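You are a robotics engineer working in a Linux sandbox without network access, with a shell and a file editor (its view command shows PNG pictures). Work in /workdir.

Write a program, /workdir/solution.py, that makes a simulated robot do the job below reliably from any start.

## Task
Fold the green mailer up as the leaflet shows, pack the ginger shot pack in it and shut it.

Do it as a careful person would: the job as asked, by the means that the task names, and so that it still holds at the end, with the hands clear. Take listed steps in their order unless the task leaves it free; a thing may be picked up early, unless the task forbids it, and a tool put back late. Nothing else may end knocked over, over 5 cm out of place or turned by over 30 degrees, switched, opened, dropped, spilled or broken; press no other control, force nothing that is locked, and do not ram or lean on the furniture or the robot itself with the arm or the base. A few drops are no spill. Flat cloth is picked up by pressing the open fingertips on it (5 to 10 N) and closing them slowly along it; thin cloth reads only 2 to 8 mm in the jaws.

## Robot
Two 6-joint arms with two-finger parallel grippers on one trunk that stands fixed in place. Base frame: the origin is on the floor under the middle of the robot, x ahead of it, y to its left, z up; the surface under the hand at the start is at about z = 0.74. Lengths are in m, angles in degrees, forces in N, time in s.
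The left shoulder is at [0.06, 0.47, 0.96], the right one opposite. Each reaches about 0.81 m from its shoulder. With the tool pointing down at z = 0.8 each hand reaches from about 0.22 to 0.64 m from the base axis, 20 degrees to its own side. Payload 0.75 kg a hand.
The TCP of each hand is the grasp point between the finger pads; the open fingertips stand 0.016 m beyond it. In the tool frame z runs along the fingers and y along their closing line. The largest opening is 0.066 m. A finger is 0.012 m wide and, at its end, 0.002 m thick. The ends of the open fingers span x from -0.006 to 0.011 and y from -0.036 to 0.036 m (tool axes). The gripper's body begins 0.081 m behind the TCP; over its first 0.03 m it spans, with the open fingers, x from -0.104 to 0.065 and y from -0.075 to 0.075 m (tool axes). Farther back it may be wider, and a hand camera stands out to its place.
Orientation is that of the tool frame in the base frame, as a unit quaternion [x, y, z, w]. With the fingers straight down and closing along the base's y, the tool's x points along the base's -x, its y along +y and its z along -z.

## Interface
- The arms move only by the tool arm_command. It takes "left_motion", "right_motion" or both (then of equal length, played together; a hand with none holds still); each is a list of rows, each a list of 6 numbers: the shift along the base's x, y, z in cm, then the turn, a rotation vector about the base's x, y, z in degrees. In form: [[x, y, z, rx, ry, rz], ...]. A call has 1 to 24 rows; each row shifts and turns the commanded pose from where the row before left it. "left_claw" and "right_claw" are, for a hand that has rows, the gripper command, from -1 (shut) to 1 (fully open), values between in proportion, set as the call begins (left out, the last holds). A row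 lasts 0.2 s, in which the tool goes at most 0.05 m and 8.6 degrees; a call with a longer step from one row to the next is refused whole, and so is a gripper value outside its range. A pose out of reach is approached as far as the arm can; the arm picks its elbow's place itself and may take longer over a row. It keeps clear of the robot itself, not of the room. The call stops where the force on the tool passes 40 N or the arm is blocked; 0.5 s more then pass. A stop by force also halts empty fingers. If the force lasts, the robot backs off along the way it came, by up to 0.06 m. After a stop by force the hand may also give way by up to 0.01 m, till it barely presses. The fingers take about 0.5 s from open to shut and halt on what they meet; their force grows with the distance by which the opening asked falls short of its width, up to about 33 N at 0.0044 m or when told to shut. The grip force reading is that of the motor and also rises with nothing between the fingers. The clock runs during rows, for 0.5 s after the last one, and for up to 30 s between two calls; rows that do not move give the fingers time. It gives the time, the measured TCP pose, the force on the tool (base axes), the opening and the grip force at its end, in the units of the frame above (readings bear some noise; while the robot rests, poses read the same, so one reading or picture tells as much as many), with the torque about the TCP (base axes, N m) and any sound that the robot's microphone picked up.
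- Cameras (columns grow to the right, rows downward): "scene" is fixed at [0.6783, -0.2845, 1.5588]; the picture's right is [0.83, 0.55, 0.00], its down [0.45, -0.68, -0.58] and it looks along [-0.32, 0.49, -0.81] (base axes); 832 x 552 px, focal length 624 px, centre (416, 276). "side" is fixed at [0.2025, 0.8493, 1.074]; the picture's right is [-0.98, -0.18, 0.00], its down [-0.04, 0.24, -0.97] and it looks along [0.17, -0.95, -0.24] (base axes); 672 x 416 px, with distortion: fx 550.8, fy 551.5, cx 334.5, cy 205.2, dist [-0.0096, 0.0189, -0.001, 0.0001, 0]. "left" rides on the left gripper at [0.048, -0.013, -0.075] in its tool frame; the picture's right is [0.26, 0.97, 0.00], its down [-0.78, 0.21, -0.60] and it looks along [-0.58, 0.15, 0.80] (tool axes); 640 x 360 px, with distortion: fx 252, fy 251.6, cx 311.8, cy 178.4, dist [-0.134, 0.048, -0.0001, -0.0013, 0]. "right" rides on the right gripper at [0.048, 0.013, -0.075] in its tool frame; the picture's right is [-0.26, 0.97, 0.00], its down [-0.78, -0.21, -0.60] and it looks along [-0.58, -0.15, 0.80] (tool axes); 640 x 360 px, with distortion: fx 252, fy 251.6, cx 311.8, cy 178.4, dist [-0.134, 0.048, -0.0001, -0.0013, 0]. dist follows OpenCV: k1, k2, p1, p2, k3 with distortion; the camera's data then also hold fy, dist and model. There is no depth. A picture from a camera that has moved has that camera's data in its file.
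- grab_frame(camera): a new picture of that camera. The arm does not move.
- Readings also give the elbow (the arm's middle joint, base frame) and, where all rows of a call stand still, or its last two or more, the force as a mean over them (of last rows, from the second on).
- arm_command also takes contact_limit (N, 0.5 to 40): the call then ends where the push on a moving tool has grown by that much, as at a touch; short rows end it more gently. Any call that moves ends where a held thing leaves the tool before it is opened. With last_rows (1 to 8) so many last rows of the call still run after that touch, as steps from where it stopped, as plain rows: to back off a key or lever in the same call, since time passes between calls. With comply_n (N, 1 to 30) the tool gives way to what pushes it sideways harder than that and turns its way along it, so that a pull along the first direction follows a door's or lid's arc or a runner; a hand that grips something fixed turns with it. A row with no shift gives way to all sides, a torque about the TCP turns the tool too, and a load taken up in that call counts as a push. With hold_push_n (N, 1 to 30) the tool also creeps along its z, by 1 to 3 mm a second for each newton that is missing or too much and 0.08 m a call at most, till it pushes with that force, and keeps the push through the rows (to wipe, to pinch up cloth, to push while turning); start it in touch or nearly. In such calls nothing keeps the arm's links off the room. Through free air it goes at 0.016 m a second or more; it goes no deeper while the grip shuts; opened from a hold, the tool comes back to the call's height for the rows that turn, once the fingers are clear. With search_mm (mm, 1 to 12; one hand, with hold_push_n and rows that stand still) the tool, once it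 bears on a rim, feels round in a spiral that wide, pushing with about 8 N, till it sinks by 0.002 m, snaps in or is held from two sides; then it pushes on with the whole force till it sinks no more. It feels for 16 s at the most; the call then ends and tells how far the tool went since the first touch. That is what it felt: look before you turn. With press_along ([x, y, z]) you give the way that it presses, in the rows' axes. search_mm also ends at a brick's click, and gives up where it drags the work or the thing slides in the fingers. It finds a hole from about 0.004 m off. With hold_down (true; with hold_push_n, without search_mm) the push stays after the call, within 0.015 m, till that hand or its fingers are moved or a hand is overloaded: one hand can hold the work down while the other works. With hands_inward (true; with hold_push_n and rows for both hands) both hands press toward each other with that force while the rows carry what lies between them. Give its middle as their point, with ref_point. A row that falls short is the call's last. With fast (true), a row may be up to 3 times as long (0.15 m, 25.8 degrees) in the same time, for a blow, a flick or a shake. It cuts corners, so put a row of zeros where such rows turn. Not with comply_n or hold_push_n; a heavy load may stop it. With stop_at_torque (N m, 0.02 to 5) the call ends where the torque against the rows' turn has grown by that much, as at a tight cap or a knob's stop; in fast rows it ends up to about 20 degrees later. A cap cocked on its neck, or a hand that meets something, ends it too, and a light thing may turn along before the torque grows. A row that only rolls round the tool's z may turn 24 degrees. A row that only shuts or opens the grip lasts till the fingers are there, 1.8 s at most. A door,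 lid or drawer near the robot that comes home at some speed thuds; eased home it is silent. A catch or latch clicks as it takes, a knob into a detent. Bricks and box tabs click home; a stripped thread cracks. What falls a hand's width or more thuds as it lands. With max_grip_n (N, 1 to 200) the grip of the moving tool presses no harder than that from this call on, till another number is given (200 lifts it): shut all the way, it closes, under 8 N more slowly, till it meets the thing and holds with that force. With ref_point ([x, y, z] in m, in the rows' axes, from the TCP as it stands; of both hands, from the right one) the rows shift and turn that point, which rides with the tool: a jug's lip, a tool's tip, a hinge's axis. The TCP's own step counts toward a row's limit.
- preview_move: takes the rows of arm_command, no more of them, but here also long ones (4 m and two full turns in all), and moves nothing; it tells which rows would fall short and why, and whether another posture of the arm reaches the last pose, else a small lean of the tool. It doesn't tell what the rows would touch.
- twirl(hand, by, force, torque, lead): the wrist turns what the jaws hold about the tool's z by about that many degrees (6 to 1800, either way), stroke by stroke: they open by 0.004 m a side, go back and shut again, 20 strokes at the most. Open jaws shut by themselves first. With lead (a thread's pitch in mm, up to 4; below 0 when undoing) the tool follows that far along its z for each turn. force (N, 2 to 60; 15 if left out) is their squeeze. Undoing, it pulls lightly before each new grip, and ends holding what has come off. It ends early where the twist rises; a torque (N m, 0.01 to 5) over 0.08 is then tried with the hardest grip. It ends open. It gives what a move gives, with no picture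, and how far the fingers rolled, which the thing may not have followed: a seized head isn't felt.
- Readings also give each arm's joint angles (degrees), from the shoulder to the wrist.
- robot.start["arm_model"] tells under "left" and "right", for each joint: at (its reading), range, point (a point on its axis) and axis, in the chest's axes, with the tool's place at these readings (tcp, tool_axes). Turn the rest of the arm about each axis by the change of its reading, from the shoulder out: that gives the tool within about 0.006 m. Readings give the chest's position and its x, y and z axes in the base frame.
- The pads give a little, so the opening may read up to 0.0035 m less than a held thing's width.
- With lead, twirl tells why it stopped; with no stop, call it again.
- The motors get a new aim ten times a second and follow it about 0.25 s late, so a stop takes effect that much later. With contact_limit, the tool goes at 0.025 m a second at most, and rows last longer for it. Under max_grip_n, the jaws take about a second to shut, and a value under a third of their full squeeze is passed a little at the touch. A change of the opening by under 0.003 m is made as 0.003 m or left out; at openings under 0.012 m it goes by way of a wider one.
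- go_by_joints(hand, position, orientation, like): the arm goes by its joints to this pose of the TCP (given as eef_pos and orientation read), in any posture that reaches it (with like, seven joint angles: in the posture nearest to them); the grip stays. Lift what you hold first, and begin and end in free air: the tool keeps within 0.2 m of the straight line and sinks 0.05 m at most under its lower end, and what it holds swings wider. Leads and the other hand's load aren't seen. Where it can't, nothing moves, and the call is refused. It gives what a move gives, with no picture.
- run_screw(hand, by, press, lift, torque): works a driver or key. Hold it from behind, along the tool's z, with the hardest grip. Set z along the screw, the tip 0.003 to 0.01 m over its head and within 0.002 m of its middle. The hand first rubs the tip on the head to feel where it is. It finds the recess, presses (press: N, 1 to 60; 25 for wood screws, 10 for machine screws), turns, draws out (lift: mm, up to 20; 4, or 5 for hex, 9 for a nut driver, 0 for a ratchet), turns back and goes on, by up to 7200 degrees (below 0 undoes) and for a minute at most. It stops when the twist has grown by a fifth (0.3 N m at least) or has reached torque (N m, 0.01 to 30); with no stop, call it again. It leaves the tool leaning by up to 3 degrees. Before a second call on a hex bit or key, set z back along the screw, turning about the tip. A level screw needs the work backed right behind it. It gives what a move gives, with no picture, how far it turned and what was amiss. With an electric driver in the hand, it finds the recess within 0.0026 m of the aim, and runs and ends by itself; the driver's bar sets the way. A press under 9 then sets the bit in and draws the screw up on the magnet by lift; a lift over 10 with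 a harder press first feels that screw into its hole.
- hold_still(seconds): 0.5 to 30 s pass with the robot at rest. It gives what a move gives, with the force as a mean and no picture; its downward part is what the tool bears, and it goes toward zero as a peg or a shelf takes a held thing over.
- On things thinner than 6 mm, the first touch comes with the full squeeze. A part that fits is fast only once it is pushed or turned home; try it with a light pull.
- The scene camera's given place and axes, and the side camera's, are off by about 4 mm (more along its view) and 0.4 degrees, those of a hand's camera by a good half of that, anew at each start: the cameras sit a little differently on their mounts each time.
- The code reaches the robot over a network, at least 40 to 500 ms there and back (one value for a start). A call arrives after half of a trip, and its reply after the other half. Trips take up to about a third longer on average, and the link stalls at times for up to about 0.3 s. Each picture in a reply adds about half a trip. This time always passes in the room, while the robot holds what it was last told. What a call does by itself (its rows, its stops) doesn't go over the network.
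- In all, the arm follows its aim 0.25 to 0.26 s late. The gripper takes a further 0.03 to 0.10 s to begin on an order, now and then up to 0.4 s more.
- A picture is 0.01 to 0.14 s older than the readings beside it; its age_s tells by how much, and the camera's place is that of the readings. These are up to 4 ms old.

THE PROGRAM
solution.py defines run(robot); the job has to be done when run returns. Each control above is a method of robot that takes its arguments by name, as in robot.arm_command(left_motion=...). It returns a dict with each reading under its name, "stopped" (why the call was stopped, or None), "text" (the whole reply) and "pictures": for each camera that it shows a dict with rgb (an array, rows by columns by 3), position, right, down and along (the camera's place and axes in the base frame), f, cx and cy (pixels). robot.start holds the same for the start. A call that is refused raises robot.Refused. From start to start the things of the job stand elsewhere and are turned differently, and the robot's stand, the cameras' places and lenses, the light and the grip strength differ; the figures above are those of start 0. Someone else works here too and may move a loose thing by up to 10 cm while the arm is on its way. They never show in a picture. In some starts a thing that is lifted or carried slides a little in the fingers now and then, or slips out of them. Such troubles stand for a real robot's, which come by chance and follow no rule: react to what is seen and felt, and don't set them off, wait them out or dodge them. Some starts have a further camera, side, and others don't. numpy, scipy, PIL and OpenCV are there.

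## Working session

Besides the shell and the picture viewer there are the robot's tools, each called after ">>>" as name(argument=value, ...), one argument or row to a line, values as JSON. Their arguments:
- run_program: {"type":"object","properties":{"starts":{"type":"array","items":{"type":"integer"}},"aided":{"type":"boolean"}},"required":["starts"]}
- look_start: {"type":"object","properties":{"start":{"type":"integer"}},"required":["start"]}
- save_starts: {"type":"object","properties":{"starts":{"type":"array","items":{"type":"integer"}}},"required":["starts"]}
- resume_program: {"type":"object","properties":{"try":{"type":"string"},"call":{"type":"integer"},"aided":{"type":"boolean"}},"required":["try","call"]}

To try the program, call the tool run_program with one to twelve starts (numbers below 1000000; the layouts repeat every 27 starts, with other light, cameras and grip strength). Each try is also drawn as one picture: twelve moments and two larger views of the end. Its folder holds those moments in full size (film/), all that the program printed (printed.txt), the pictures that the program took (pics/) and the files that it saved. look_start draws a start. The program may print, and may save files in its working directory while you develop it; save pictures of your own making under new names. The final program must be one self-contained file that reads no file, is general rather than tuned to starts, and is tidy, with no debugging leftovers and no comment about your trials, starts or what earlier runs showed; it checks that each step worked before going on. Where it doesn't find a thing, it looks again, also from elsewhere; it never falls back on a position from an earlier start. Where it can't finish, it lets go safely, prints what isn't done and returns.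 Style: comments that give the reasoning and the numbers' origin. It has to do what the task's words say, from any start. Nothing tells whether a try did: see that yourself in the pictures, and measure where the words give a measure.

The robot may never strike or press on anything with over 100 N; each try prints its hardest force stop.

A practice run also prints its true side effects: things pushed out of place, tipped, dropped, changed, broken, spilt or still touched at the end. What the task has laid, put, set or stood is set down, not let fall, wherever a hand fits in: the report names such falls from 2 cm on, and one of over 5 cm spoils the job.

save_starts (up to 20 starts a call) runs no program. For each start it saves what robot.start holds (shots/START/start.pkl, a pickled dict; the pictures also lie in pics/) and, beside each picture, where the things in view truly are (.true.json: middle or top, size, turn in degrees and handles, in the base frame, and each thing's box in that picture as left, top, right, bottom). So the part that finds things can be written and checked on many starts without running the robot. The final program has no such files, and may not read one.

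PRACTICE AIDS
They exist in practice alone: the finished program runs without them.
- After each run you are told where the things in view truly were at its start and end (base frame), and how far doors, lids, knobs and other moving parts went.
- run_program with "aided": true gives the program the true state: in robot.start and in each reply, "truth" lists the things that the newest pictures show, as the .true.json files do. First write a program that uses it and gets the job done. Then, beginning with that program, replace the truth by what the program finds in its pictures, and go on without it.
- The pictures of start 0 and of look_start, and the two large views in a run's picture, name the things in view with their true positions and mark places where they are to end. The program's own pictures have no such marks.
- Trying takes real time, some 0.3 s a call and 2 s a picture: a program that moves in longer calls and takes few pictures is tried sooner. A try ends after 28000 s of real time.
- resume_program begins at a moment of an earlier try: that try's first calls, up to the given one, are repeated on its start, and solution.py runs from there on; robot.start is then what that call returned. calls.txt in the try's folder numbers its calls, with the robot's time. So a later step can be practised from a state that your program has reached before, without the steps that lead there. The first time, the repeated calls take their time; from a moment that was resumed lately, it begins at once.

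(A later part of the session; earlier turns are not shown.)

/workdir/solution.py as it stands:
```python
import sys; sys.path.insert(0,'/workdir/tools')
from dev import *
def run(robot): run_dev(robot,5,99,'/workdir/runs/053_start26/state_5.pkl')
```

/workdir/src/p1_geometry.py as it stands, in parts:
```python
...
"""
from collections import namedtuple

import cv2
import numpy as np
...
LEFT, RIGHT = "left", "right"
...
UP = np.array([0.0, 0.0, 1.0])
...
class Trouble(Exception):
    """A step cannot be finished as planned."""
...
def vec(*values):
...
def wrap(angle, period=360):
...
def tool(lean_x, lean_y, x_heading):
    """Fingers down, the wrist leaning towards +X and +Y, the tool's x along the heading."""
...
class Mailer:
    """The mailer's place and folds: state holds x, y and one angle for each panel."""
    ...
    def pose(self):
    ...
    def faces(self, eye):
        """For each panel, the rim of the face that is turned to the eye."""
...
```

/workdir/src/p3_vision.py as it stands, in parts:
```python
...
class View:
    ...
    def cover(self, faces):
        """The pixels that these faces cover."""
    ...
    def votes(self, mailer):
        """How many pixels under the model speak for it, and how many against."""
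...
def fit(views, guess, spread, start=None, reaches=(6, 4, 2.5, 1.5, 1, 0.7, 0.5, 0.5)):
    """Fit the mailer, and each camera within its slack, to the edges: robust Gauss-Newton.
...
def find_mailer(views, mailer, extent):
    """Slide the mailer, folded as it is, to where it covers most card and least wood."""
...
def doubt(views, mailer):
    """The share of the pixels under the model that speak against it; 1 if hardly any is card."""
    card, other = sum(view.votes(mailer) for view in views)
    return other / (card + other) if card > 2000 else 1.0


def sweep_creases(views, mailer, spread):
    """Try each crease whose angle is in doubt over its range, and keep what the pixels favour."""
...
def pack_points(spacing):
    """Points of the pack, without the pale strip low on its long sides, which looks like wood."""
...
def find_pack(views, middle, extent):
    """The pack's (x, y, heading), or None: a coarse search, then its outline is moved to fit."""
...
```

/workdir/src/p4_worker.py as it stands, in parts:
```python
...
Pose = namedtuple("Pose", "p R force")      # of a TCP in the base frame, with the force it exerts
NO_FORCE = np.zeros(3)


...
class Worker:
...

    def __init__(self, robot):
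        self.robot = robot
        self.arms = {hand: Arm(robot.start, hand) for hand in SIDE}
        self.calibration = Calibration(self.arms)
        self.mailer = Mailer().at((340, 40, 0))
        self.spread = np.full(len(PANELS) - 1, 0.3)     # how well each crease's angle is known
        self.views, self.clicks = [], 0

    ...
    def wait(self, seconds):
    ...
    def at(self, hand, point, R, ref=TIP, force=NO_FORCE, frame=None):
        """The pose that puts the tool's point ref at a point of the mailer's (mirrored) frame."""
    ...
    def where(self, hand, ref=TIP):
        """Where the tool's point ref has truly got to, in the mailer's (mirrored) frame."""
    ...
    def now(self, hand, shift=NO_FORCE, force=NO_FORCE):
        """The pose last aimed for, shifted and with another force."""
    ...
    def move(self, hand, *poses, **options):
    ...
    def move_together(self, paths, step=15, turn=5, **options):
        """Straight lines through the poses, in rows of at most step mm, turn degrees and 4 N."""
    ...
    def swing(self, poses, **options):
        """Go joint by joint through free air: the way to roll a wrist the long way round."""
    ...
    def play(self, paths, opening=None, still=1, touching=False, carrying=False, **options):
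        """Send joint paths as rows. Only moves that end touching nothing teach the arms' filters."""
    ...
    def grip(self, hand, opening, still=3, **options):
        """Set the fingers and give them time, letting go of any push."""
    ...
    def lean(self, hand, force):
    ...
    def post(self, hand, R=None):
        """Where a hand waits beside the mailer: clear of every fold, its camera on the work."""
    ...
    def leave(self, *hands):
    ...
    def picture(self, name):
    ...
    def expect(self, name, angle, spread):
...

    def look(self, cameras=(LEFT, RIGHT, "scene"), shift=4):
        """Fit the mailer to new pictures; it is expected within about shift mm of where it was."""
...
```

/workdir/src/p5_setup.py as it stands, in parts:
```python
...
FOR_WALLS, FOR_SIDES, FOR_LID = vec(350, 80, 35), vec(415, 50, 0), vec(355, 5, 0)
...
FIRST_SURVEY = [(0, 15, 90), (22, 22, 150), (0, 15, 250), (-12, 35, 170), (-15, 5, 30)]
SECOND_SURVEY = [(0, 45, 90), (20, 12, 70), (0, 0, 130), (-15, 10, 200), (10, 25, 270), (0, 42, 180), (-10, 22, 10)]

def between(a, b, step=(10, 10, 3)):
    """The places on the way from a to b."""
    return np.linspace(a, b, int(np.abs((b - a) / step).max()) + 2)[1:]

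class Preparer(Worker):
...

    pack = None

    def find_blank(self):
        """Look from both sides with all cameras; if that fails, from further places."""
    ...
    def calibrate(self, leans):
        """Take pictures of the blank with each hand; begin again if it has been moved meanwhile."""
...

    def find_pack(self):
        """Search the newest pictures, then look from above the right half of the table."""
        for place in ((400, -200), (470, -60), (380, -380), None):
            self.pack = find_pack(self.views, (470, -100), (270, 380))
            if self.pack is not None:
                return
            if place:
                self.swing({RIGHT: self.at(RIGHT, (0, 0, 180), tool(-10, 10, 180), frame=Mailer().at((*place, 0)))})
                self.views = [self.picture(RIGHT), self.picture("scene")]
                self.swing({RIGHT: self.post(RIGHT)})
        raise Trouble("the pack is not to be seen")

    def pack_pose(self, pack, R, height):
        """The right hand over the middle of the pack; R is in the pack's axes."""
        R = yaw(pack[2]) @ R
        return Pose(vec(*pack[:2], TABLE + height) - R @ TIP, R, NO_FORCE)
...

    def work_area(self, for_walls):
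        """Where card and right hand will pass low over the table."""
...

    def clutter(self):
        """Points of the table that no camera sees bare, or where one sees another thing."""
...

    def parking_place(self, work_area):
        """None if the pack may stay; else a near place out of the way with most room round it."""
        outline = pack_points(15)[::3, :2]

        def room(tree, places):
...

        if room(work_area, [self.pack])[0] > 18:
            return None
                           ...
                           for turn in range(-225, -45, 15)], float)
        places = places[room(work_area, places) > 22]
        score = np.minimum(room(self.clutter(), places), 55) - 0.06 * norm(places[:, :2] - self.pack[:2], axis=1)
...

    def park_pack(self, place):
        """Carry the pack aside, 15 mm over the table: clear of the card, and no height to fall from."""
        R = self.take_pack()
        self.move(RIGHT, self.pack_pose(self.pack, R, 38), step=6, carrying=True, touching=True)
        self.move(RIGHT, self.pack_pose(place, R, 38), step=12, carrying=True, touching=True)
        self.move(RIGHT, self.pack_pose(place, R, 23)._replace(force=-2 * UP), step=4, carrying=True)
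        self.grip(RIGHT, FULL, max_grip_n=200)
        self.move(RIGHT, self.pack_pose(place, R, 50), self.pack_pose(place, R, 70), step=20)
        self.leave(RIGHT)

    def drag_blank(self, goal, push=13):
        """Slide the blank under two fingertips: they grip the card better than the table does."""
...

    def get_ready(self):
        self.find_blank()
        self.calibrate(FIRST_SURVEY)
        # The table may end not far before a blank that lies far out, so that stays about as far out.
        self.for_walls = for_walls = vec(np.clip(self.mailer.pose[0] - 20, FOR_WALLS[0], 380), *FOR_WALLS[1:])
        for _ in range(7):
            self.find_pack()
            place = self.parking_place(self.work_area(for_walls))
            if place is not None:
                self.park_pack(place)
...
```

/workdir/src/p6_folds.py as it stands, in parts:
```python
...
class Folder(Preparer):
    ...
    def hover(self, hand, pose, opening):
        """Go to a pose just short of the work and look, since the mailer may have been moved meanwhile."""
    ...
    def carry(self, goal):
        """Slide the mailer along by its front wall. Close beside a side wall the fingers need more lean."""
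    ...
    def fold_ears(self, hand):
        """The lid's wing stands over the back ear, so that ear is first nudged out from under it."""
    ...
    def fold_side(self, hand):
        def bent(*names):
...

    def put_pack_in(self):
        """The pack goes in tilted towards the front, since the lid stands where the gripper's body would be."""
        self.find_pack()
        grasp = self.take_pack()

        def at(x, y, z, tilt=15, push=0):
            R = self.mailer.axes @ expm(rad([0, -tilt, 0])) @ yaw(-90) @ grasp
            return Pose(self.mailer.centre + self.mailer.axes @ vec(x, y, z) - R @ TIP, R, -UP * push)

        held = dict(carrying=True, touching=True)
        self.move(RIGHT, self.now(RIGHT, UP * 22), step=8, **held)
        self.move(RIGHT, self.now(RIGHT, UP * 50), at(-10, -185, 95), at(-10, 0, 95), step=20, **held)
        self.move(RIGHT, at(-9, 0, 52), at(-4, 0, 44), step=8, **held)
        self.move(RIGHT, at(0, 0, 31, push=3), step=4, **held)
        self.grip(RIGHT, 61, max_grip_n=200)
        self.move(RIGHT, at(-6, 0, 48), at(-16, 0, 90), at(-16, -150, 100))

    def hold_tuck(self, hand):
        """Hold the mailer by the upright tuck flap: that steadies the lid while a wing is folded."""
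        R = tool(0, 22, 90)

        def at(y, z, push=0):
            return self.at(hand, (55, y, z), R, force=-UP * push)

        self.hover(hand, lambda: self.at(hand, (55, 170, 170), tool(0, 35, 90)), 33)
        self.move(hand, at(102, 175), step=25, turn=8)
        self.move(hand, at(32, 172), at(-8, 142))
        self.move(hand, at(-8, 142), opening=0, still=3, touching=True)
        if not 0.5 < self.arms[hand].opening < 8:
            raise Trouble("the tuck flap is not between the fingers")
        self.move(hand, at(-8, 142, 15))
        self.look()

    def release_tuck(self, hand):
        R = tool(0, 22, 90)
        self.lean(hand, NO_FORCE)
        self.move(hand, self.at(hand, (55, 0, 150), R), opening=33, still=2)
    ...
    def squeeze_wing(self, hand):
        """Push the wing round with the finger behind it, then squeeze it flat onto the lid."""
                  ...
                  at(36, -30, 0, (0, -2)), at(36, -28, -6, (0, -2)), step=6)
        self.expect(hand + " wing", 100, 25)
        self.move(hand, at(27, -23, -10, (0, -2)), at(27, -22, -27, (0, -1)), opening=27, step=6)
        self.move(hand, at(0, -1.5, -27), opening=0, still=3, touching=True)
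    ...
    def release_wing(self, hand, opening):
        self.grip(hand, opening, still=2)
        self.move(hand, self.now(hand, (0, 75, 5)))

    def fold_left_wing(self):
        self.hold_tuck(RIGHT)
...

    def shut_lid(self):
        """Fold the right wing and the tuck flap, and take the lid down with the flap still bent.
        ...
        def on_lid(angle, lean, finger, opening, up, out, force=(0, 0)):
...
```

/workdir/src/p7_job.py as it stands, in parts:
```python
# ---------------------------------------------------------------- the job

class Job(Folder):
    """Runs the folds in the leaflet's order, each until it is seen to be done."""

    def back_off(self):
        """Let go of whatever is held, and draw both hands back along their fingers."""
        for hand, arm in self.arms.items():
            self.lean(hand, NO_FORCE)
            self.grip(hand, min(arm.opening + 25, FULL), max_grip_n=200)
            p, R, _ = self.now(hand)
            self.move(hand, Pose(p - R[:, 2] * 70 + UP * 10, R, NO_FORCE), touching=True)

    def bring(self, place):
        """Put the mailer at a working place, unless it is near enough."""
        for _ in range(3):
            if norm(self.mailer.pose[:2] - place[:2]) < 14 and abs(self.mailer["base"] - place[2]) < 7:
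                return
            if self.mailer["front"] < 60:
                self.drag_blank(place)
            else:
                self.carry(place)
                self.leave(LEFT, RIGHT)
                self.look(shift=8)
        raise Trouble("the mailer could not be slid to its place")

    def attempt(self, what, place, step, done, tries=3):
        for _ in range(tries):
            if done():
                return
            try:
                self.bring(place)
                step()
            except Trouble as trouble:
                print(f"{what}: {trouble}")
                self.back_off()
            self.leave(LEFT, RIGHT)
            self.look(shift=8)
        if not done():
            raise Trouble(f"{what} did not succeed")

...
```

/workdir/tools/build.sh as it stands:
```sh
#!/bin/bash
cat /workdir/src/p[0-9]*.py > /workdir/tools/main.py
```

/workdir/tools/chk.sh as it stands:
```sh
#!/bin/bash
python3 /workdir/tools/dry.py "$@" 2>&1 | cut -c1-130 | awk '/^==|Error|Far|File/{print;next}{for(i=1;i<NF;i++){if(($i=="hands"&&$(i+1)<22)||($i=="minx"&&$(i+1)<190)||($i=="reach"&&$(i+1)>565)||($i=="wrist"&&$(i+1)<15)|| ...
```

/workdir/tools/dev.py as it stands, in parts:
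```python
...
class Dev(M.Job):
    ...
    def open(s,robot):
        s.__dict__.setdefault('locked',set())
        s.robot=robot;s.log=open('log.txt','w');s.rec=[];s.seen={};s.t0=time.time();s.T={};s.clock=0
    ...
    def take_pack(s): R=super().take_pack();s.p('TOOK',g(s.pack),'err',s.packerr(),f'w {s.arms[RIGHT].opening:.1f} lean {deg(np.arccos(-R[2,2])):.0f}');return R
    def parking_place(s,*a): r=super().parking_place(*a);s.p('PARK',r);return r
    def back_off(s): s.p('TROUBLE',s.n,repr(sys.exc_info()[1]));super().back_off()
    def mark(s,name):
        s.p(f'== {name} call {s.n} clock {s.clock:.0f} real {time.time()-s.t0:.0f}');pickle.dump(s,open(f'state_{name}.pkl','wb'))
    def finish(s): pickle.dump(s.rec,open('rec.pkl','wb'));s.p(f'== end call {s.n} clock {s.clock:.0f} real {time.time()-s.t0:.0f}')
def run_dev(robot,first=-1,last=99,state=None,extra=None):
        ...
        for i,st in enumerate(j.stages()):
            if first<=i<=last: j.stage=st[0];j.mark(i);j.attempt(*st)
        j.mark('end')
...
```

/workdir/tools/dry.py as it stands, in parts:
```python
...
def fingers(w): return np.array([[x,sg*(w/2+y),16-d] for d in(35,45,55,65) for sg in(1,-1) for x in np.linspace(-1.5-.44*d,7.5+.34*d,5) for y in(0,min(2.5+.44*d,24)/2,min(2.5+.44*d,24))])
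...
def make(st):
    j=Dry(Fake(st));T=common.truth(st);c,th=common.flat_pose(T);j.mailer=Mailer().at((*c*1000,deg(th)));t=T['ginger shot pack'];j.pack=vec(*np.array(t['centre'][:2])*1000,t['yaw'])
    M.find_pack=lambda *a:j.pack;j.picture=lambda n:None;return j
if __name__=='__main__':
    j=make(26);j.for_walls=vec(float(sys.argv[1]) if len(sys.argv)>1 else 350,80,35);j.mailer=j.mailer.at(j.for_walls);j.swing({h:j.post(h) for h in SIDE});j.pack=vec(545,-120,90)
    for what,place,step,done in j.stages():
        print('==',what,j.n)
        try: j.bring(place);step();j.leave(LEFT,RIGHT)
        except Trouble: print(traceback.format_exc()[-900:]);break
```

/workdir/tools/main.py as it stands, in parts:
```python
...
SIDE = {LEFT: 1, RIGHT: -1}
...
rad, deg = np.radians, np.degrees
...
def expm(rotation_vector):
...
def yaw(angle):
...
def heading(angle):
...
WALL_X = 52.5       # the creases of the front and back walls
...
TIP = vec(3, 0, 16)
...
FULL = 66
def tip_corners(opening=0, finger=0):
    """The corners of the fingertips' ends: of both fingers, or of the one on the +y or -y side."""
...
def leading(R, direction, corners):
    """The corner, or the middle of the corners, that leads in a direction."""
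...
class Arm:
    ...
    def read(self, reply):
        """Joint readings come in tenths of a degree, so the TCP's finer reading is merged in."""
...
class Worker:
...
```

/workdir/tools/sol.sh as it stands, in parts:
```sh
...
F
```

```bash
cd /workdir && python3 - <<'E'
import re
def sub(path, old, new, count=1):
    s=open(path).read()
    assert s.count(old)>=1,(path,old)
    open(path,'w').write(s.replace(old,new,count))

sub('src/p1_geometry.py','from collections import namedtuple\n','from collections import namedtuple\nfrom contextlib import suppress\n')

sub('src/p3_vision.py','''    """The share of the pixels under the model that speak against it; 1 if hardly any is card."""
    card, other = sum(view.votes(mailer) for view in views)
    return other / (card + other) if card > 2000 else 1.0
''','''    """The share of bare wood under the model; 1 if hardly any card is there. White may be print or pack."""
    card = wood = 0
    for view in views:
        under = view.cover(mailer.faces(view.position)) > 0
        card, wood = card + np.count_nonzero(view.card[under] > 0), wood + np.count_nonzero(view.wood[under])
    return wood / (card + wood) if card > 2000 else 1.0
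''')

s=open('src/p4_worker.py').read()
i=s.index('    def look(self')
s=s[:i]+'''    def look(self, shift=4):
        """Fit the mailer to new pictures; it is expected within about shift mm of where it was.

        If that fits badly, it may have been moved; if that is not it either, any fold may have changed.
        """
        self.views = views = [self.picture(name) for name in (LEFT, RIGHT, "scene")]
        placed = [(view.position, view.axes) for view in views]
        best = Fit(1, self.mailer, self.spread)
        for extent, loose, enough in (((2 * shift, 2 * shift, 0), 0, 0.025), ((130, 130, 45), 0, 0.05), ((30, 30, 10), 15, 0)):
            for view, place in zip(views, placed):
                view.position, view.axes = place
            spread = np.maximum(self.spread, loose)
            guess = find_mailer(views, best.mailer, extent) if extent[0] > 8 else self.mailer
            mailer, covariance = fit(views, guess, np.r_[shift, shift, shift / 2, spread], sweep_creases(views, guess, spread))
            left = np.maximum(2 * np.sqrt(np.diag(covariance))[3:len(mailer.state)], 1.5)
            found = Fit(doubt(views, mailer), mailer, np.minimum(spread, left))
            if found.doubt < best.doubt * 0.6:
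                best = found
            if best.doubt < enough:
                break
        if best.doubt > 0.12:
            raise Trouble("the mailer is not seen as it should be")
        self.mailer, self.spread = best.mailer, best.spread


'''
s=s.replace('''NO_FORCE = np.zeros(3)
''','''Fit = namedtuple("Fit", "doubt mailer spread")
NO_FORCE = np.zeros(3)
''')
open('src/p4_worker.py','w').write(s)

s=open('src/p5_setup.py').read()
s=s.replace('''    pack = None

''','''    def __init__(self, robot):
        super().__init__(robot)
        self.pack = None                # its x, y and heading
        self.for_walls = FOR_WALLS
        self.locked = set()             # the side walls that have been pressed home

''')
i=s.index('    def find_pack(self)');j=s.index('    def pack_pose')
s=s[:i]+'''    def find_pack(self):
        """Search the newest pictures; then turn the right hand's camera all round at its post, and higher up."""
        self.pack = find_pack(self.views, (470, -100), (270, 380))
        for height, x_heading in ((0, 150), (0, 215), (0, 280), (0, 20), (70, 120), (70, 190), (70, 260), (70, 40)):
            if self.pack is not None:
                return
            p, R, _ = self.post(RIGHT, self.at(RIGHT, NO_FORCE, tool(0, 10, x_heading), frame=Mailer()).R)
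            self.swing({RIGHT: Pose(p + UP * height, R, NO_FORCE)})
            self.views = [self.picture(RIGHT), self.picture("scene")]
            self.swing({RIGHT: self.post(RIGHT)})
            self.pack = find_pack(self.views, (470, -100), (270, 380))
        if self.pack is None:
            raise Trouble("the pack is not to be seen")

'''+s[j:]
i=s.index('    def work_area');j=s.index('    def clutter')
s=s[:i]+'''    def work_area(self):
        """Where card and right hand have still to pass low over the table."""
        def slide(mailer, goal):
            return [mailer.at(pose) for pose in between(mailer.pose, goal, (30, 30, 9))]

        places = [self.mailer]
        if self.mailer["back"] < 60:
            places += slide(self.mailer, self.for_walls)
            places.append(Mailer(places[-1].state))
            places[-1]["front"] = places[-1]["back"] = 90
        points = [FOR_LID[:2] + (x, -y) for x in range(-70, 91, 20) for y in range(0, 101, 20)]
        if RIGHT not in self.locked:
            places += slide(places[-1], FOR_SIDES)
            points += [FOR_SIDES[:2] + (x, -y) for x in (-35, 0, 35) for y in range(180, 245, 15)]
        else:
            places += slide(self.mailer, FOR_LID)
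        return cKDTree(np.vstack([place.points()[:, :2] for place in places] + [points]))

'''+s[j:]
s=s.replace('''    def parking_place(self, work_area):
        """None if the pack may stay; else a near place out of the way with most room round it."""
        outline = pack_points(15)[::3, :2]
''','''    def parking_place(self):
        """None if the pack may stay; else a near place out of the way with most room round it."""
        outline, work_area = pack_points(15)[::3, :2], self.work_area()
''')
s=s.replace("if room(work_area, [self.pack])[0] > 18:","if room(work_area, [self.pack])[0] > 14:")
s=s.replace("places[room(work_area, places) > 22]","places[room(work_area, places) > 24]")
i=s.index('    def get_ready')
s=s[:i]+'''    def get_ready(self):
        self.find_blank()
        self.calibrate(FIRST_SURVEY)
        self.mailer["base"] = wrap(self.mailer["base"])
        # The table may end not far before a blank that lies far out, so that stays about as far out.
        self.for_walls = vec(np.clip(self.mailer.pose[0] - 20, FOR_WALLS[0], 380), *FOR_WALLS[1:])


'''
open('src/p5_setup.py','w').write(s)

sub('src/p6_folds.py','''    def __init__(self, robot):
        super().__init__(robot)
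        self.locked = set()     # the side walls that have been pressed home

''','')
E
grep -n "self.look(" src/*.py | grep -v "look()" 
```

```text
src/p5_setup.py:230:        self.look(shift=10)
src/p7_job.py:24:                self.look(shift=8)
src/p7_job.py:38:            self.look(shift=8)
```

```bash
cd /workdir && python3 - <<'E'
def sub(path, old, new, count=1):
    s=open(path).read()
    assert s.count(old)>=1,(path,old)
    open(path,'w').write(s.replace(old,new,count))
sub('src/p4_worker.py',"guess = find_mailer(views, best.mailer, extent) if extent[0] > 8 else self.mailer",
 "guess = find_mailer(views, self.mailer.at(best.mailer.pose), extent) if extent[0] > 8 else self.mailer")

sub('src/p5_setup.py','''    def park_pack(self, place):
        """Carry the pack aside, 15 mm over the table: clear of the card, and no height to fall from."""
        R = self.take_pack()
        self.move(RIGHT, self.pack_pose(self.pack, R, 38), step=6, carrying=True, touching=True)
        self.move(RIGHT, self.pack_pose(place, R, 38), step=12, carrying=True, touching=True)
        self.move(RIGHT, self.pack_pose(place, R, 23)._replace(force=-2 * UP), step=4, carrying=True)
        self.grip(RIGHT, FULL, max_grip_n=200)
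        self.move(RIGHT, self.pack_pose(place, R, 50), self.pack_pose(place, R, 70), step=20)
        self.leave(RIGHT)
''','''    def set_pack_down(self, place, R):
        self.move(RIGHT, self.pack_pose(place, R, 38), step=12, **HELD)
        self.move(RIGHT, self.pack_pose(place, R, 23)._replace(force=-2 * UP), step=4, **HELD)
        self.grip(RIGHT, FULL, max_grip_n=200)
        self.move(RIGHT, self.pack_pose(place, R, 50), self.pack_pose(place, R, 70), step=20)

    def park_pack(self, place):
        """Carry the pack aside, 15 mm over the table: clear of the card, and no height to fall from."""
        R = self.take_pack()
        self.move(RIGHT, self.pack_pose(self.pack, R, 38), step=6, **HELD)
        self.set_pack_down(place, R)
        self.leave(RIGHT)
        self.look()
''')
sub('src/p5_setup.py','''

def between(''','''
HELD = dict(carrying=True, touching=True)       # options of a move with the pack in the hand


def between(''')
sub('src/p5_setup.py','''        self.for_walls = FOR_WALLS
''','''        self.packed = False
        self.for_walls = FOR_WALLS
''')

s=open('src/p6_folds.py').read()
i=s.index('    def put_pack_in');j=s.index('    def hold_tuck')
s=s[:i]+'''    def put_pack_in(self):
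        """The pack goes in tilted towards the front, since the lid stands where the gripper's body would be."""
        grasp = self.take_pack()

        def at(x, y, z, turn=0, push=0):
            R = self.mailer.axes @ yaw(turn) @ expm(rad([0, -15, 0])) @ yaw(-90) @ grasp
            return Pose(self.mailer.centre + self.mailer.axes @ vec(x, y, z) - R @ TIP, R, -UP * push)

        try:
            self.move(RIGHT, self.now(RIGHT, UP * 22), step=8, **HELD)
            self.move(RIGHT, self.now(RIGHT, UP * 30), at(-10, -185, 80), at(-10, -165, 92), at(-10, 0, 92), step=20, **HELD)
            self.move(RIGHT, at(-9, 0, 52), at(-4, 0, 44), step=8, **HELD)
        except Slipped:
            raise
        except Trouble:
            self.move(RIGHT, self.now(RIGHT, UP * (95 - self.where(RIGHT)[2])), self.pack_pose(self.pack, grasp, 95), **HELD)
            self.set_pack_down(self.pack, grasp)
            raise
        for _ in range(3):
            self.move(RIGHT, at(0, 0, 31, push=3), step=4, touching=True)
            self.grip(RIGHT, 61, max_grip_n=200)
            self.move(RIGHT, at(-6, 0, 48), at(-16, 0, 90), at(-20, -35, 100))
            seen = find_pack([self.picture(RIGHT)], self.mailer.pose[:2], (32, 32))
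            if seen is None:
                raise Trouble("the pack is not seen in the box")
            x, y, _ = vec(*(seen - self.mailer.pose)[:2], 0) @ self.mailer.axes
            turn = wrap(seen[2] - self.mailer["base"] - 90, 180)
            # The lid's wings will come down 13 mm from the pack's ends, the tuck flap 20 mm before it.
            self.packed = x > -14 and abs(y) < 8 and abs(turn) < 10
            if self.packed:
                break
            self.move(RIGHT, at(x - 16, y, 90, turn), at(x - 6, y, 48, turn), at(x, y, 31, turn), opening=FULL, touching=True)
            self.grip(RIGHT, 0, still=8, max_grip_n=10)
        self.move(RIGHT, at(-16, -150, 100))

'''+s[j:]
s=s.replace('''        self.expect(hand + " wing", 100, 25)
        self.move(hand, at(27''','''        self.move(hand, at(27''')
s=s.replace('''        self.grip(hand, opening, still=2)
        self.move(hand, self.now(hand, (0, 75, 5)))
''','''        self.grip(hand, opening, still=2)
        self.move(hand, self.now(hand, (0, 75, 5)))
        self.expect(hand + " wing", 102, 3)
''')
i=s.index('    def shut_lid')
s=s[:i]+'''    def on_lid(self, angle, lean, finger, opening, up, out, force=(0, 0)):
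        """The left hand's front (1) or back (-1) finger at a point that turns with the lid round its crease."""
        turn, R = expm(rad([0, -angle, 0])), tool(0, 22, 90)
        return self.at(LEFT, vec(WALL_X, 0, 49.5) + turn @ vec(out, -30, up), expm(rad([0, -lean, 0])) @ R,
                       vec(3, finger * np.sign(-R[0, 1]) * opening / 2, 16), -turn @ vec(force[0], 0, force[1]))

    def shut_lid(self):
        """Fold the right wing and the tuck flap, and take the lid down with the flap still bent.

        The lid has no catch: the flap has to spring against the front wall to hold it. So the flap
        is bent no farther than it needs to get in.
        """
        def on_tuck(x, z, lean_x, force=(0, 0), y=-30):
            R = tool(lean_x, 22, 90)
            return self.at(LEFT, (55.5 + x, y, 151 + z), R, vec(3, np.sign(-R[0, 1]) * 17, 16), vec(force[0], 0, force[1]))

        self.hold_tuck(LEFT)
        self.squeeze_wing(RIGHT)
        self.lean(RIGHT, (0, 0, -6))
        self.release_tuck(LEFT)
        self.move(LEFT, on_tuck(22, 32, -12, y=115), on_tuck(22, 27, -12), step=20, opening=34)
        self.move(LEFT, on_tuck(-10, 29, -12, (-3, 0)), on_tuck(-28, 26, -12, (-4, -2)), on_tuck(-35, 14, -8, (-2, -3)),
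                  on_tuck(-31, 0, -3, (0, -5)), on_tuck(-27, -9, 0, (0, -5)), step=6)
        self.expect("tuck", 113, 7)
        self.release_wing(RIGHT, 40)
        self.look()
        # The right fingertips stand behind the back wall, in line with the push of closing. They come
        # from aslant, so that the gripper's body stays beside the mailer.
        R = tool(34, 44, 52)
        self.move(RIGHT, self.at(RIGHT, (100, 150, 90), R), self.at(RIGHT, (85, 65, 30), R), step=25, turn=8, opening=0)
        self.move(RIGHT, self.at(RIGHT, (55, 45, 22), R, leading(R, heading(180), tip_corners())), step=8, touching=True)
        self.move(LEFT, *(self.on_lid(angle, lean, 1, 34, 92, -26, (0.5, 5)) for angle, lean in (
            (10, 3), (25, 8), (40, 13), (55, 20), (62, 25), (68, 30), (74, 35))), step=6)
        self.move(LEFT, self.on_lid(76, 12, -1, 34, 76, 1.5, (2, 0)))
        self.press_lid(5)
        self.move(RIGHT, self.at(RIGHT, (85, 65, 30), R), self.at(RIGHT, (85, 150, 90), R))

    def press_lid(self, seconds):
        """One finger presses the lid home, the other stands clear before the front wall."""
        for angle, push in ((82, 3), (88, 5), (91, 12)):
            self.move(LEFT, self.on_lid(angle, 5, -1, 42, 77, 1.5, (push, 0)), step=4, still=3, opening=42)
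        self.expect("lid", 88, 10)
        self.expect("tuck", 90, 7)
        self.wait(seconds)
        self.move(LEFT, self.on_lid(88, 5, -1, 42, 77, 11), self.on_lid(88, 5, -1, 42, 77, 70))

    def press_lid_again(self):
        angle = self.mailer["lid"]
        self.hover(LEFT, lambda: self.on_lid(angle, 5, -1, 42, 77, 70), 42)
        self.move(LEFT, self.on_lid(angle, 5, -1, 42, 77, 10))
        self.press_lid(12)


'''
open('src/p6_folds.py','w').write(s)

open('src/p7_job.py','w').write('''# ---------------------------------------------------------------- the job

# A stage: what it is called, the mailer's place for it, the step, whether it is done, and the folds it changes.
Stage = namedtuple("Stage", "what place step done folds")


class Job(Folder):
    """Runs the folds in the leaflet's order, each until it is seen to be done."""

    def back_off(self):
        """Take the push out of both arms, let go, and draw the hands back along their fingers."""
        for hand, arm in self.arms.items():
            with suppress(Trouble):
                self.play({hand: [(arm.q, NO_FORCE)]}, touching=True)
        for hand, arm in self.arms.items():
            with suppress(Trouble):
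                self.grip(hand, min(arm.opening + 25, FULL), max_grip_n=200)
                p, R, _ = self.now(hand)
                back = max(90 - self.where(hand)[2], 45) * -R[:, 2] + UP * 10
                self.move(hand, Pose(p + back, R, NO_FORCE), touching=True)

    def stand_by(self):
        """Both hands go to their posts and look; if the mailer is not seen, they look again from higher up."""
        self.leave(LEFT, RIGHT)
        try:
            self.look(shift=8)
        except Trouble:
            self.move_together({hand: [self.now(hand, (-30, 20, 70))] for hand in SIDE})
            self.look(shift=12)
            self.leave(LEFT, RIGHT)

    def bring(self, place):
        """Put the pack out of the way, and the mailer at a working place unless it is near enough."""
        for _ in range(7):
            if not self.packed:
                self.find_pack()
            aside = None if self.packed else self.parking_place()
            if aside is not None:
                self.park_pack(aside)
            elif norm(self.mailer.pose[:2] - place[:2]) < 14 and abs(self.mailer["base"] - place[2]) < 6.5:
                return
            elif self.mailer["front"] < 60:
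                self.drag_blank(place)
            else:
                self.carry(place)
                self.stand_by()
        raise Trouble("the mailer could not be slid to its place")

    def attempt(self, stage, tries=4):
        for _ in range(tries):
            if stage.done():
                return
            try:
                if stage.place is not None:
                    self.bring(stage.place)
                stage.step()
            except Trouble as trouble:
                print(f"While {stage.what}: {trouble}.")
                self.back_off()
                for name in stage.folds:
                    self.expect(name, self.mailer[name], 20)
            self.stand_by()
        if not stage.done():
            raise Trouble(f"{stage.what} did not succeed")

    def stages(self):
        def fold(what, place, step, least, *folds):
            return Stage(what, place, step, lambda: min(self.mailer[name] for name in folds) >= least, folds)

        def ears(hand):
            return fold(f"folding the {hand} ears", FOR_SIDES, lambda: self.fold_ears(hand), 60,
                        hand + " front ear", hand + " back ear")

        def side(hand, place):
            return Stage(f"locking the {hand} side wall", place, lambda: self.fold_side(hand), lambda: hand in self.locked,
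                         (hand + " outer", hand + " top"))

        return [
            Stage("laying the blank out", self.for_walls, lambda: self.calibrate(SECOND_SURVEY),
                  lambda: len(self.calibration.blanks) > 1, ()),
            fold("folding the front wall", self.for_walls, self.fold_front, 72, "front"),
            fold("raising the back wall", self.for_walls, self.start_back, 25, "back"),
            fold("folding the back wall", self.for_walls, self.fold_back, 74, "back"),
            ears(LEFT),
            ears(RIGHT),
            side(RIGHT, FOR_SIDES),
            side(LEFT, FOR_LID),
            Stage("putting the pack in", FOR_LID, self.put_pack_in, lambda: self.packed, ()),
            fold("folding the left wing", FOR_LID, self.fold_left_wing, 85, "left wing"),
            fold("shutting the lid", FOR_LID, self.shut_lid, 55, "lid"),
            fold("pressing the lid home", None, self.press_lid_again, 86, "lid"),
        ]


def run(robot):
    job = Job(robot)
    try:
        job.get_ready()
        for stage in job.stages():
            job.attempt(stage)
        print("The mailer is folded, packed and shut.")
    except (Trouble, robot.Refused) as trouble:
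        job.back_off()
        left = [stage.what for stage in job.stages() if not stage.done()]
        print(f"Stopped: {trouble}. Not done: {', '.join(left)}.")
''')

sub('tools/dev.py',"j.stage=st[0];j.mark(i);j.attempt(*st)","j.stage=st[0];j.mark(i);j.attempt(st)")
sub('tools/dev.py',"s.__dict__.setdefault('locked',set())","s.__dict__.setdefault('locked',set());s.__dict__.setdefault('packed',False)")
sub('tools/dev.py',"def parking_place(s,*a): r=super().parking_place(*a);s.p('PARK',r);return r","def parking_place(s,*a):\n        r=super().parking_place(*a)\n        if r is not None: s.p('PARK',r)\n        return r")
sub('tools/dry.py',"for what,place,step,done in j.stages():","for what,place,step,done,_ in j.stages()[1:]:")
sub('tools/dry.py',"try: j.bring(place);step()","try: place is None or j.bring(place);step()")
sub('tools/dry.py',"M.find_pack=lambda *a:j.pack;","M.find_pack=lambda v,m,e:j.pack if e[0]!=32 else j.mailer.pose+(0,0,90);")
E
tools/build.sh; python3 tools/dry.py 2>&1 | tail -50; cat /tmp/t4.py
```

```text
== folding the front wall 22
== raising the back wall 312
== folding the back wall 592
== folding the left ears 814
   push_ear:1357 l minx 187
   push_ear:1358 l wrist 14
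== folding the right ears 1237
   push_ear:1357 r minx 186
== locking the right side wall 1541
   roll_side:1466 r hands 20
== locking the left side wall 2195
   roll_side:1466 l hands 20
== putting the pack in 2901
TOOK 545,-120,-90 err  w 54.0 lean 16
== folding the left wing 3037
== shutting the lid 3216
   shut_lid:1639 r card 6
   shut_lid:1642 l card 4
   shut_lid:1651 r hands 20
   shut_lid:1654 l card 8
== pressing the lid home 3546
import sys;sys.path.insert(0,'/workdir/tools')
from dry import *
for s in range(27):
    j=make(s);print('==',s,g(j.mailer.pose),'pack',g(j.pack));st=common.start(s);j.views=[View('scene',st['pictures']['scene'])]
    try:
        frame = Mailer().at((330, 30, 0));j.swing({hand: j.at(hand, (0, 290, 215), tool(0, 15, 90), frame=frame) for hand in SIDE})
        j.swing({h:j.post(h) for h in SIDE});n=[]
        for hand in SIDE:
            P=[j.survey_pose(hand,tool(*l)) for l in FIRST_SURVEY];n.append(sum(p is not None for p in P))
            for p in filter(None,P): j.swing({hand:p})
            j.swing({hand:j.post(hand)})
        fw=vec(np.clip(j.mailer.pose[0]-20,350,380),80,35)
        if min(n)<5: print('  survey',n)
        j.clutter=lambda:cKDTree([(600,y) for y in range(-400,200,5)])
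        pl=j.parking_place(j.work_area(fw))
        if pl is not None: j.park_pack(pl);j.pack=pl
        j.drag_blank(fw)
        while norm(j.mailer.pose-fw)>5: print("  again",g(j.mailer.pose));j.drag_blank(fw)
        print('  grasp',next(j.pack_grasps(j.pack),None) is not None)
    except Trouble: print(traceback.format_exc()[-300:])
```

```bash
cd /workdir && python3 - <<'E'
def sub(path, old, new, count=1):
    s=open(path).read()
    assert s.count(old)>=1,(path,old)
    open(path,'w').write(s.replace(old,new,count))
s=open('src/p6_folds.py').read()
i=s.index('    def put_pack_in');j=s.index('    def hold_tuck')
s=s[:i]+'''    def pack_in_box(self):
        return self.packed or len(self.locked) == 2 and norm(self.pack[:2] - self.mailer.pose[:2]) < 70

    def put_pack_in(self):
        """Bring the pack, or take it again if it lies askew in the box, and set it down in the middle."""
        def at(x, y, z, turn=0, push=0):
            # The hand is tilted towards the front, since the lid stands where the gripper's body would be.
            R = self.mailer.axes @ yaw(turn) @ expm(rad([0, -15, 0])) @ yaw(-90) @ grasp
            return Pose(self.mailer.centre + self.mailer.axes @ vec(x, y, z) - R @ TIP, R, -UP * push)

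        def inspect():
            self.move(RIGHT, at(-20, -35, 100))
            seen = find_pack([self.picture(RIGHT)], self.mailer.pose[:2], (48, 64))
            if seen is None:
                raise Trouble("the pack is not seen in the box")
            x, y, _ = vec(*(seen - self.mailer.pose)[:2], 0) @ self.mailer.axes
            turn = wrap(seen[2] - self.mailer["base"] - 90, 180)
            # The lid's wings will come down 13 mm from the pack's ends, the tuck flap 20 mm before it.
            self.packed = x > -14 and abs(y) < 8 and abs(turn) < 10
            return x, y, turn

        if self.pack_in_box():
            grasp = tool(0, 0, 0)
            self.enter(RIGHT, at(-16, -150, 100), opening=FULL)
            x, y, turn = inspect()
            self.move(RIGHT, at(x - 16, y, 90, turn), at(x - 6, y, 48, turn), at(x, y, 31, turn), step=8, touching=True)
            self.grip(RIGHT, 0, still=8, max_grip_n=10)
        else:
            grasp = self.take_pack()
            try:
                self.move(RIGHT, self.now(RIGHT, UP * 22), step=8, **HELD)
                self.move(RIGHT, self.now(RIGHT, UP * 30), at(-10, -185, 80), at(-10, -165, 92), at(-10, 0, 92), **HELD)
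                self.move(RIGHT, at(-9, 0, 52), at(-4, 0, 44), step=8, **HELD)
            except Slipped:
                raise
            except Trouble:
                self.move(RIGHT, self.now(RIGHT, UP * (95 - self.where(RIGHT)[2])), self.pack_pose(self.pack, grasp, 95), **HELD)
                self.set_pack_down(self.pack, grasp)
                raise
        self.move(RIGHT, at(0, 0, 31, push=3), step=4, touching=True)
        self.grip(RIGHT, 61, max_grip_n=200)
        self.move(RIGHT, at(-6, 0, 48), at(-16, 0, 90))
        inspect()
        self.move(RIGHT, at(-16, -150, 100))

'''+s[j:]
open('src/p6_folds.py','w').write(s)
sub('src/p7_job.py',"aside = None if self.packed else self.parking_place()","aside = None if self.pack_in_box() else self.parking_place()")
sub('tools/dry.py',"e[0]!=32","e[0]!=48")
sub('/tmp/t4.py',"pl=j.parking_place(j.work_area(fw))","j.for_walls=fw;pl=j.parking_place()")
E
tools/build.sh; python3 tools/dry.py 2>&1 | tail -12; python3 /tmp/t4.py 2>&1 | grep -v grasp | cut -c1-150 | tail -90
```

```text
   roll_side:1466 r hands 20
== locking the left side wall 2195
   roll_side:1466 l hands 20
== putting the pack in 2901
TOOK 545,-120,-90 err  w 54.0 lean 16
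== folding the left wing 3047
== shutting the lid 3226
   shut_lid:1649 r card 6
   shut_lid:1652 l card 4
   shut_lid:1661 r hands 20
   shut_lid:1664 l card 8
== pressing the lid home 3556
PARK [ 324. -192.  -75.]
TOOK 393,-127,-175 err  w 54.0 lean 0
   drag_blank:1113 l r reach 571
== 1 311,12,9 pack 465,-211,86
PARK [ 468. -240. -165.]
TOOK 465,-211,-94 err  w 54.0 lean 0
   drag_blank:1113 l r reach 571
== 2 340,206,21 pack 368,-99,-158
PARK [ 288. -156. -210.]
TOOK 368,-99,-158 err  w 54.0 lean 0
== 3 289,-12,11 pack 495,-179,-51
PARK [ 516. -192.  -90.]
TOOK 495,-179,-231 err  w 54.0 lean 0
   drag_blank:1113 l r reach 571
== 4 274,-63,-4 pack 568,-273,27
  survey [4, 5]
   drag_blank:1113 l r reach 571
== 5 391,-25,1 pack 603,-212,-118
== 6 333,93,-21 pack 421,-131,-167
  survey [5, 4]
PARK [ 516. -192.  -90.]
TOOK 421,-131,-167 err  w 54.0 lean 0
   drag_blank:1113 l r reach 571
== 7 268,12,-37 pack 409,-276,163
  again 317,53,6
   drag_blank:1113 l r reach 571
== 8 281,52,-10 pack 394,-210,71
  survey [5, 4]
PARK [ 396. -252. -195.]
TOOK 394,-210,-109 err  w 54.0 lean 0
   drag_blank:1113 l r reach 571
== 9 314,214,6 pack 448,-110,-9
PARK [ 516. -192.  -90.]
TOOK 448,-110,-189 err  w 54.0 lean 0
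== 10 326,103,22 pack 427,-116,15
  survey [5, 4]
PARK [ 516. -192.  -90.]
TOOK 427,-116,-165 err  w 54.0 lean 0
   drag_blank:1113 l r reach 571
== 11 383,127,23 pack 661,-173,0
== 12 324,113,27 pack 340,-195,172
  survey [5, 4]
PARK [ 324. -192.  -75.]
TOOK 340,-195,-188 err  w 54.0 lean 0
   drag_blank:1113 l r reach 571
== 13 339,64,-12 pack 548,-167,-60
   drag_blank:1113 l r reach 571
== 14 332,-45,7 pack 639,-229,-149
   drag_blank:1113 l r reach 571
== 15 388,69,-28 pack 480,-217,104
PARK [ 480. -240. -135.]
TOOK 480,-217,-76 err  w 54.0 lean 0
== 16 362,-28,-6 pack 538,-243,-98
   drag_blank:1113 l r reach 571
== 17 297,70,1 pack 436,-109,72
  survey [5, 4]
PARK [ 516. -192.  -90.]
TOOK 436,-109,-108 err  w 54.0 lean 0
   drag_blank:1113 l r reach 571
== 18 302,5,18 pack 485,-238,65
   drag_blank:1113 l r reach 571
== 19 396,204,15 pack 509,-64,122
PARK [ 516. -204.  -90.]
TOOK 509,-64,-58 err  w 54.0 lean 18
== 20 356,56,22 pack 449,-194,91
PARK [ 468. -240. -150.]
TOOK 449,-194,-89 err  w 54.0 lean 0
   drag_blank:1113 l r reach 571
== 21 325,56,30 pack 481,-165,65
  survey [5, 4]
PARK [ 516. -192.  -90.]
TOOK 481,-165,-115 err  w 54.0 lean 0
   drag_blank:1113 l r reach 571
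== 22 400,157,27 pack 391,-134,-171
PARK [ 324. -192.  -75.]
TOOK 391,-134,-171 err  w 54.0 lean 0
== 23 337,75,-8 pack 486,-222,-104
  survey [5, 4]
   drag_blank:1113 l r reach 571
== 24 367,115,16 pack 508,-115,46
  survey [5, 4]
PARK [ 516. -192.  -90.]
TOOK 508,-115,-134 err  w 54.0 lean 8
== 25 284,126,10 pack 513,-18,21
  survey [5, 4]
PARK [ 516. -192.  -90.]
TOOK 513,-18,-159 err  w 54.0 lean 24
   drag_blank:1113 l r reach 571
== 26 358,54,-3 pack 537,-212,97
   drag_blank:1113 l r reach 571
```

```bash
cd /workdir && du -sh runs runs/059* && df -h . | tail -1 && tools/sol.sh -1 99 && cat solution.py
```

```text
923M	runs
/dev/vda        252G  2.5G   79G   4% /
import sys; sys.path.insert(0,'/workdir/tools')
from dev import *
def run(robot): run_dev(robot,-1,99,None)
```

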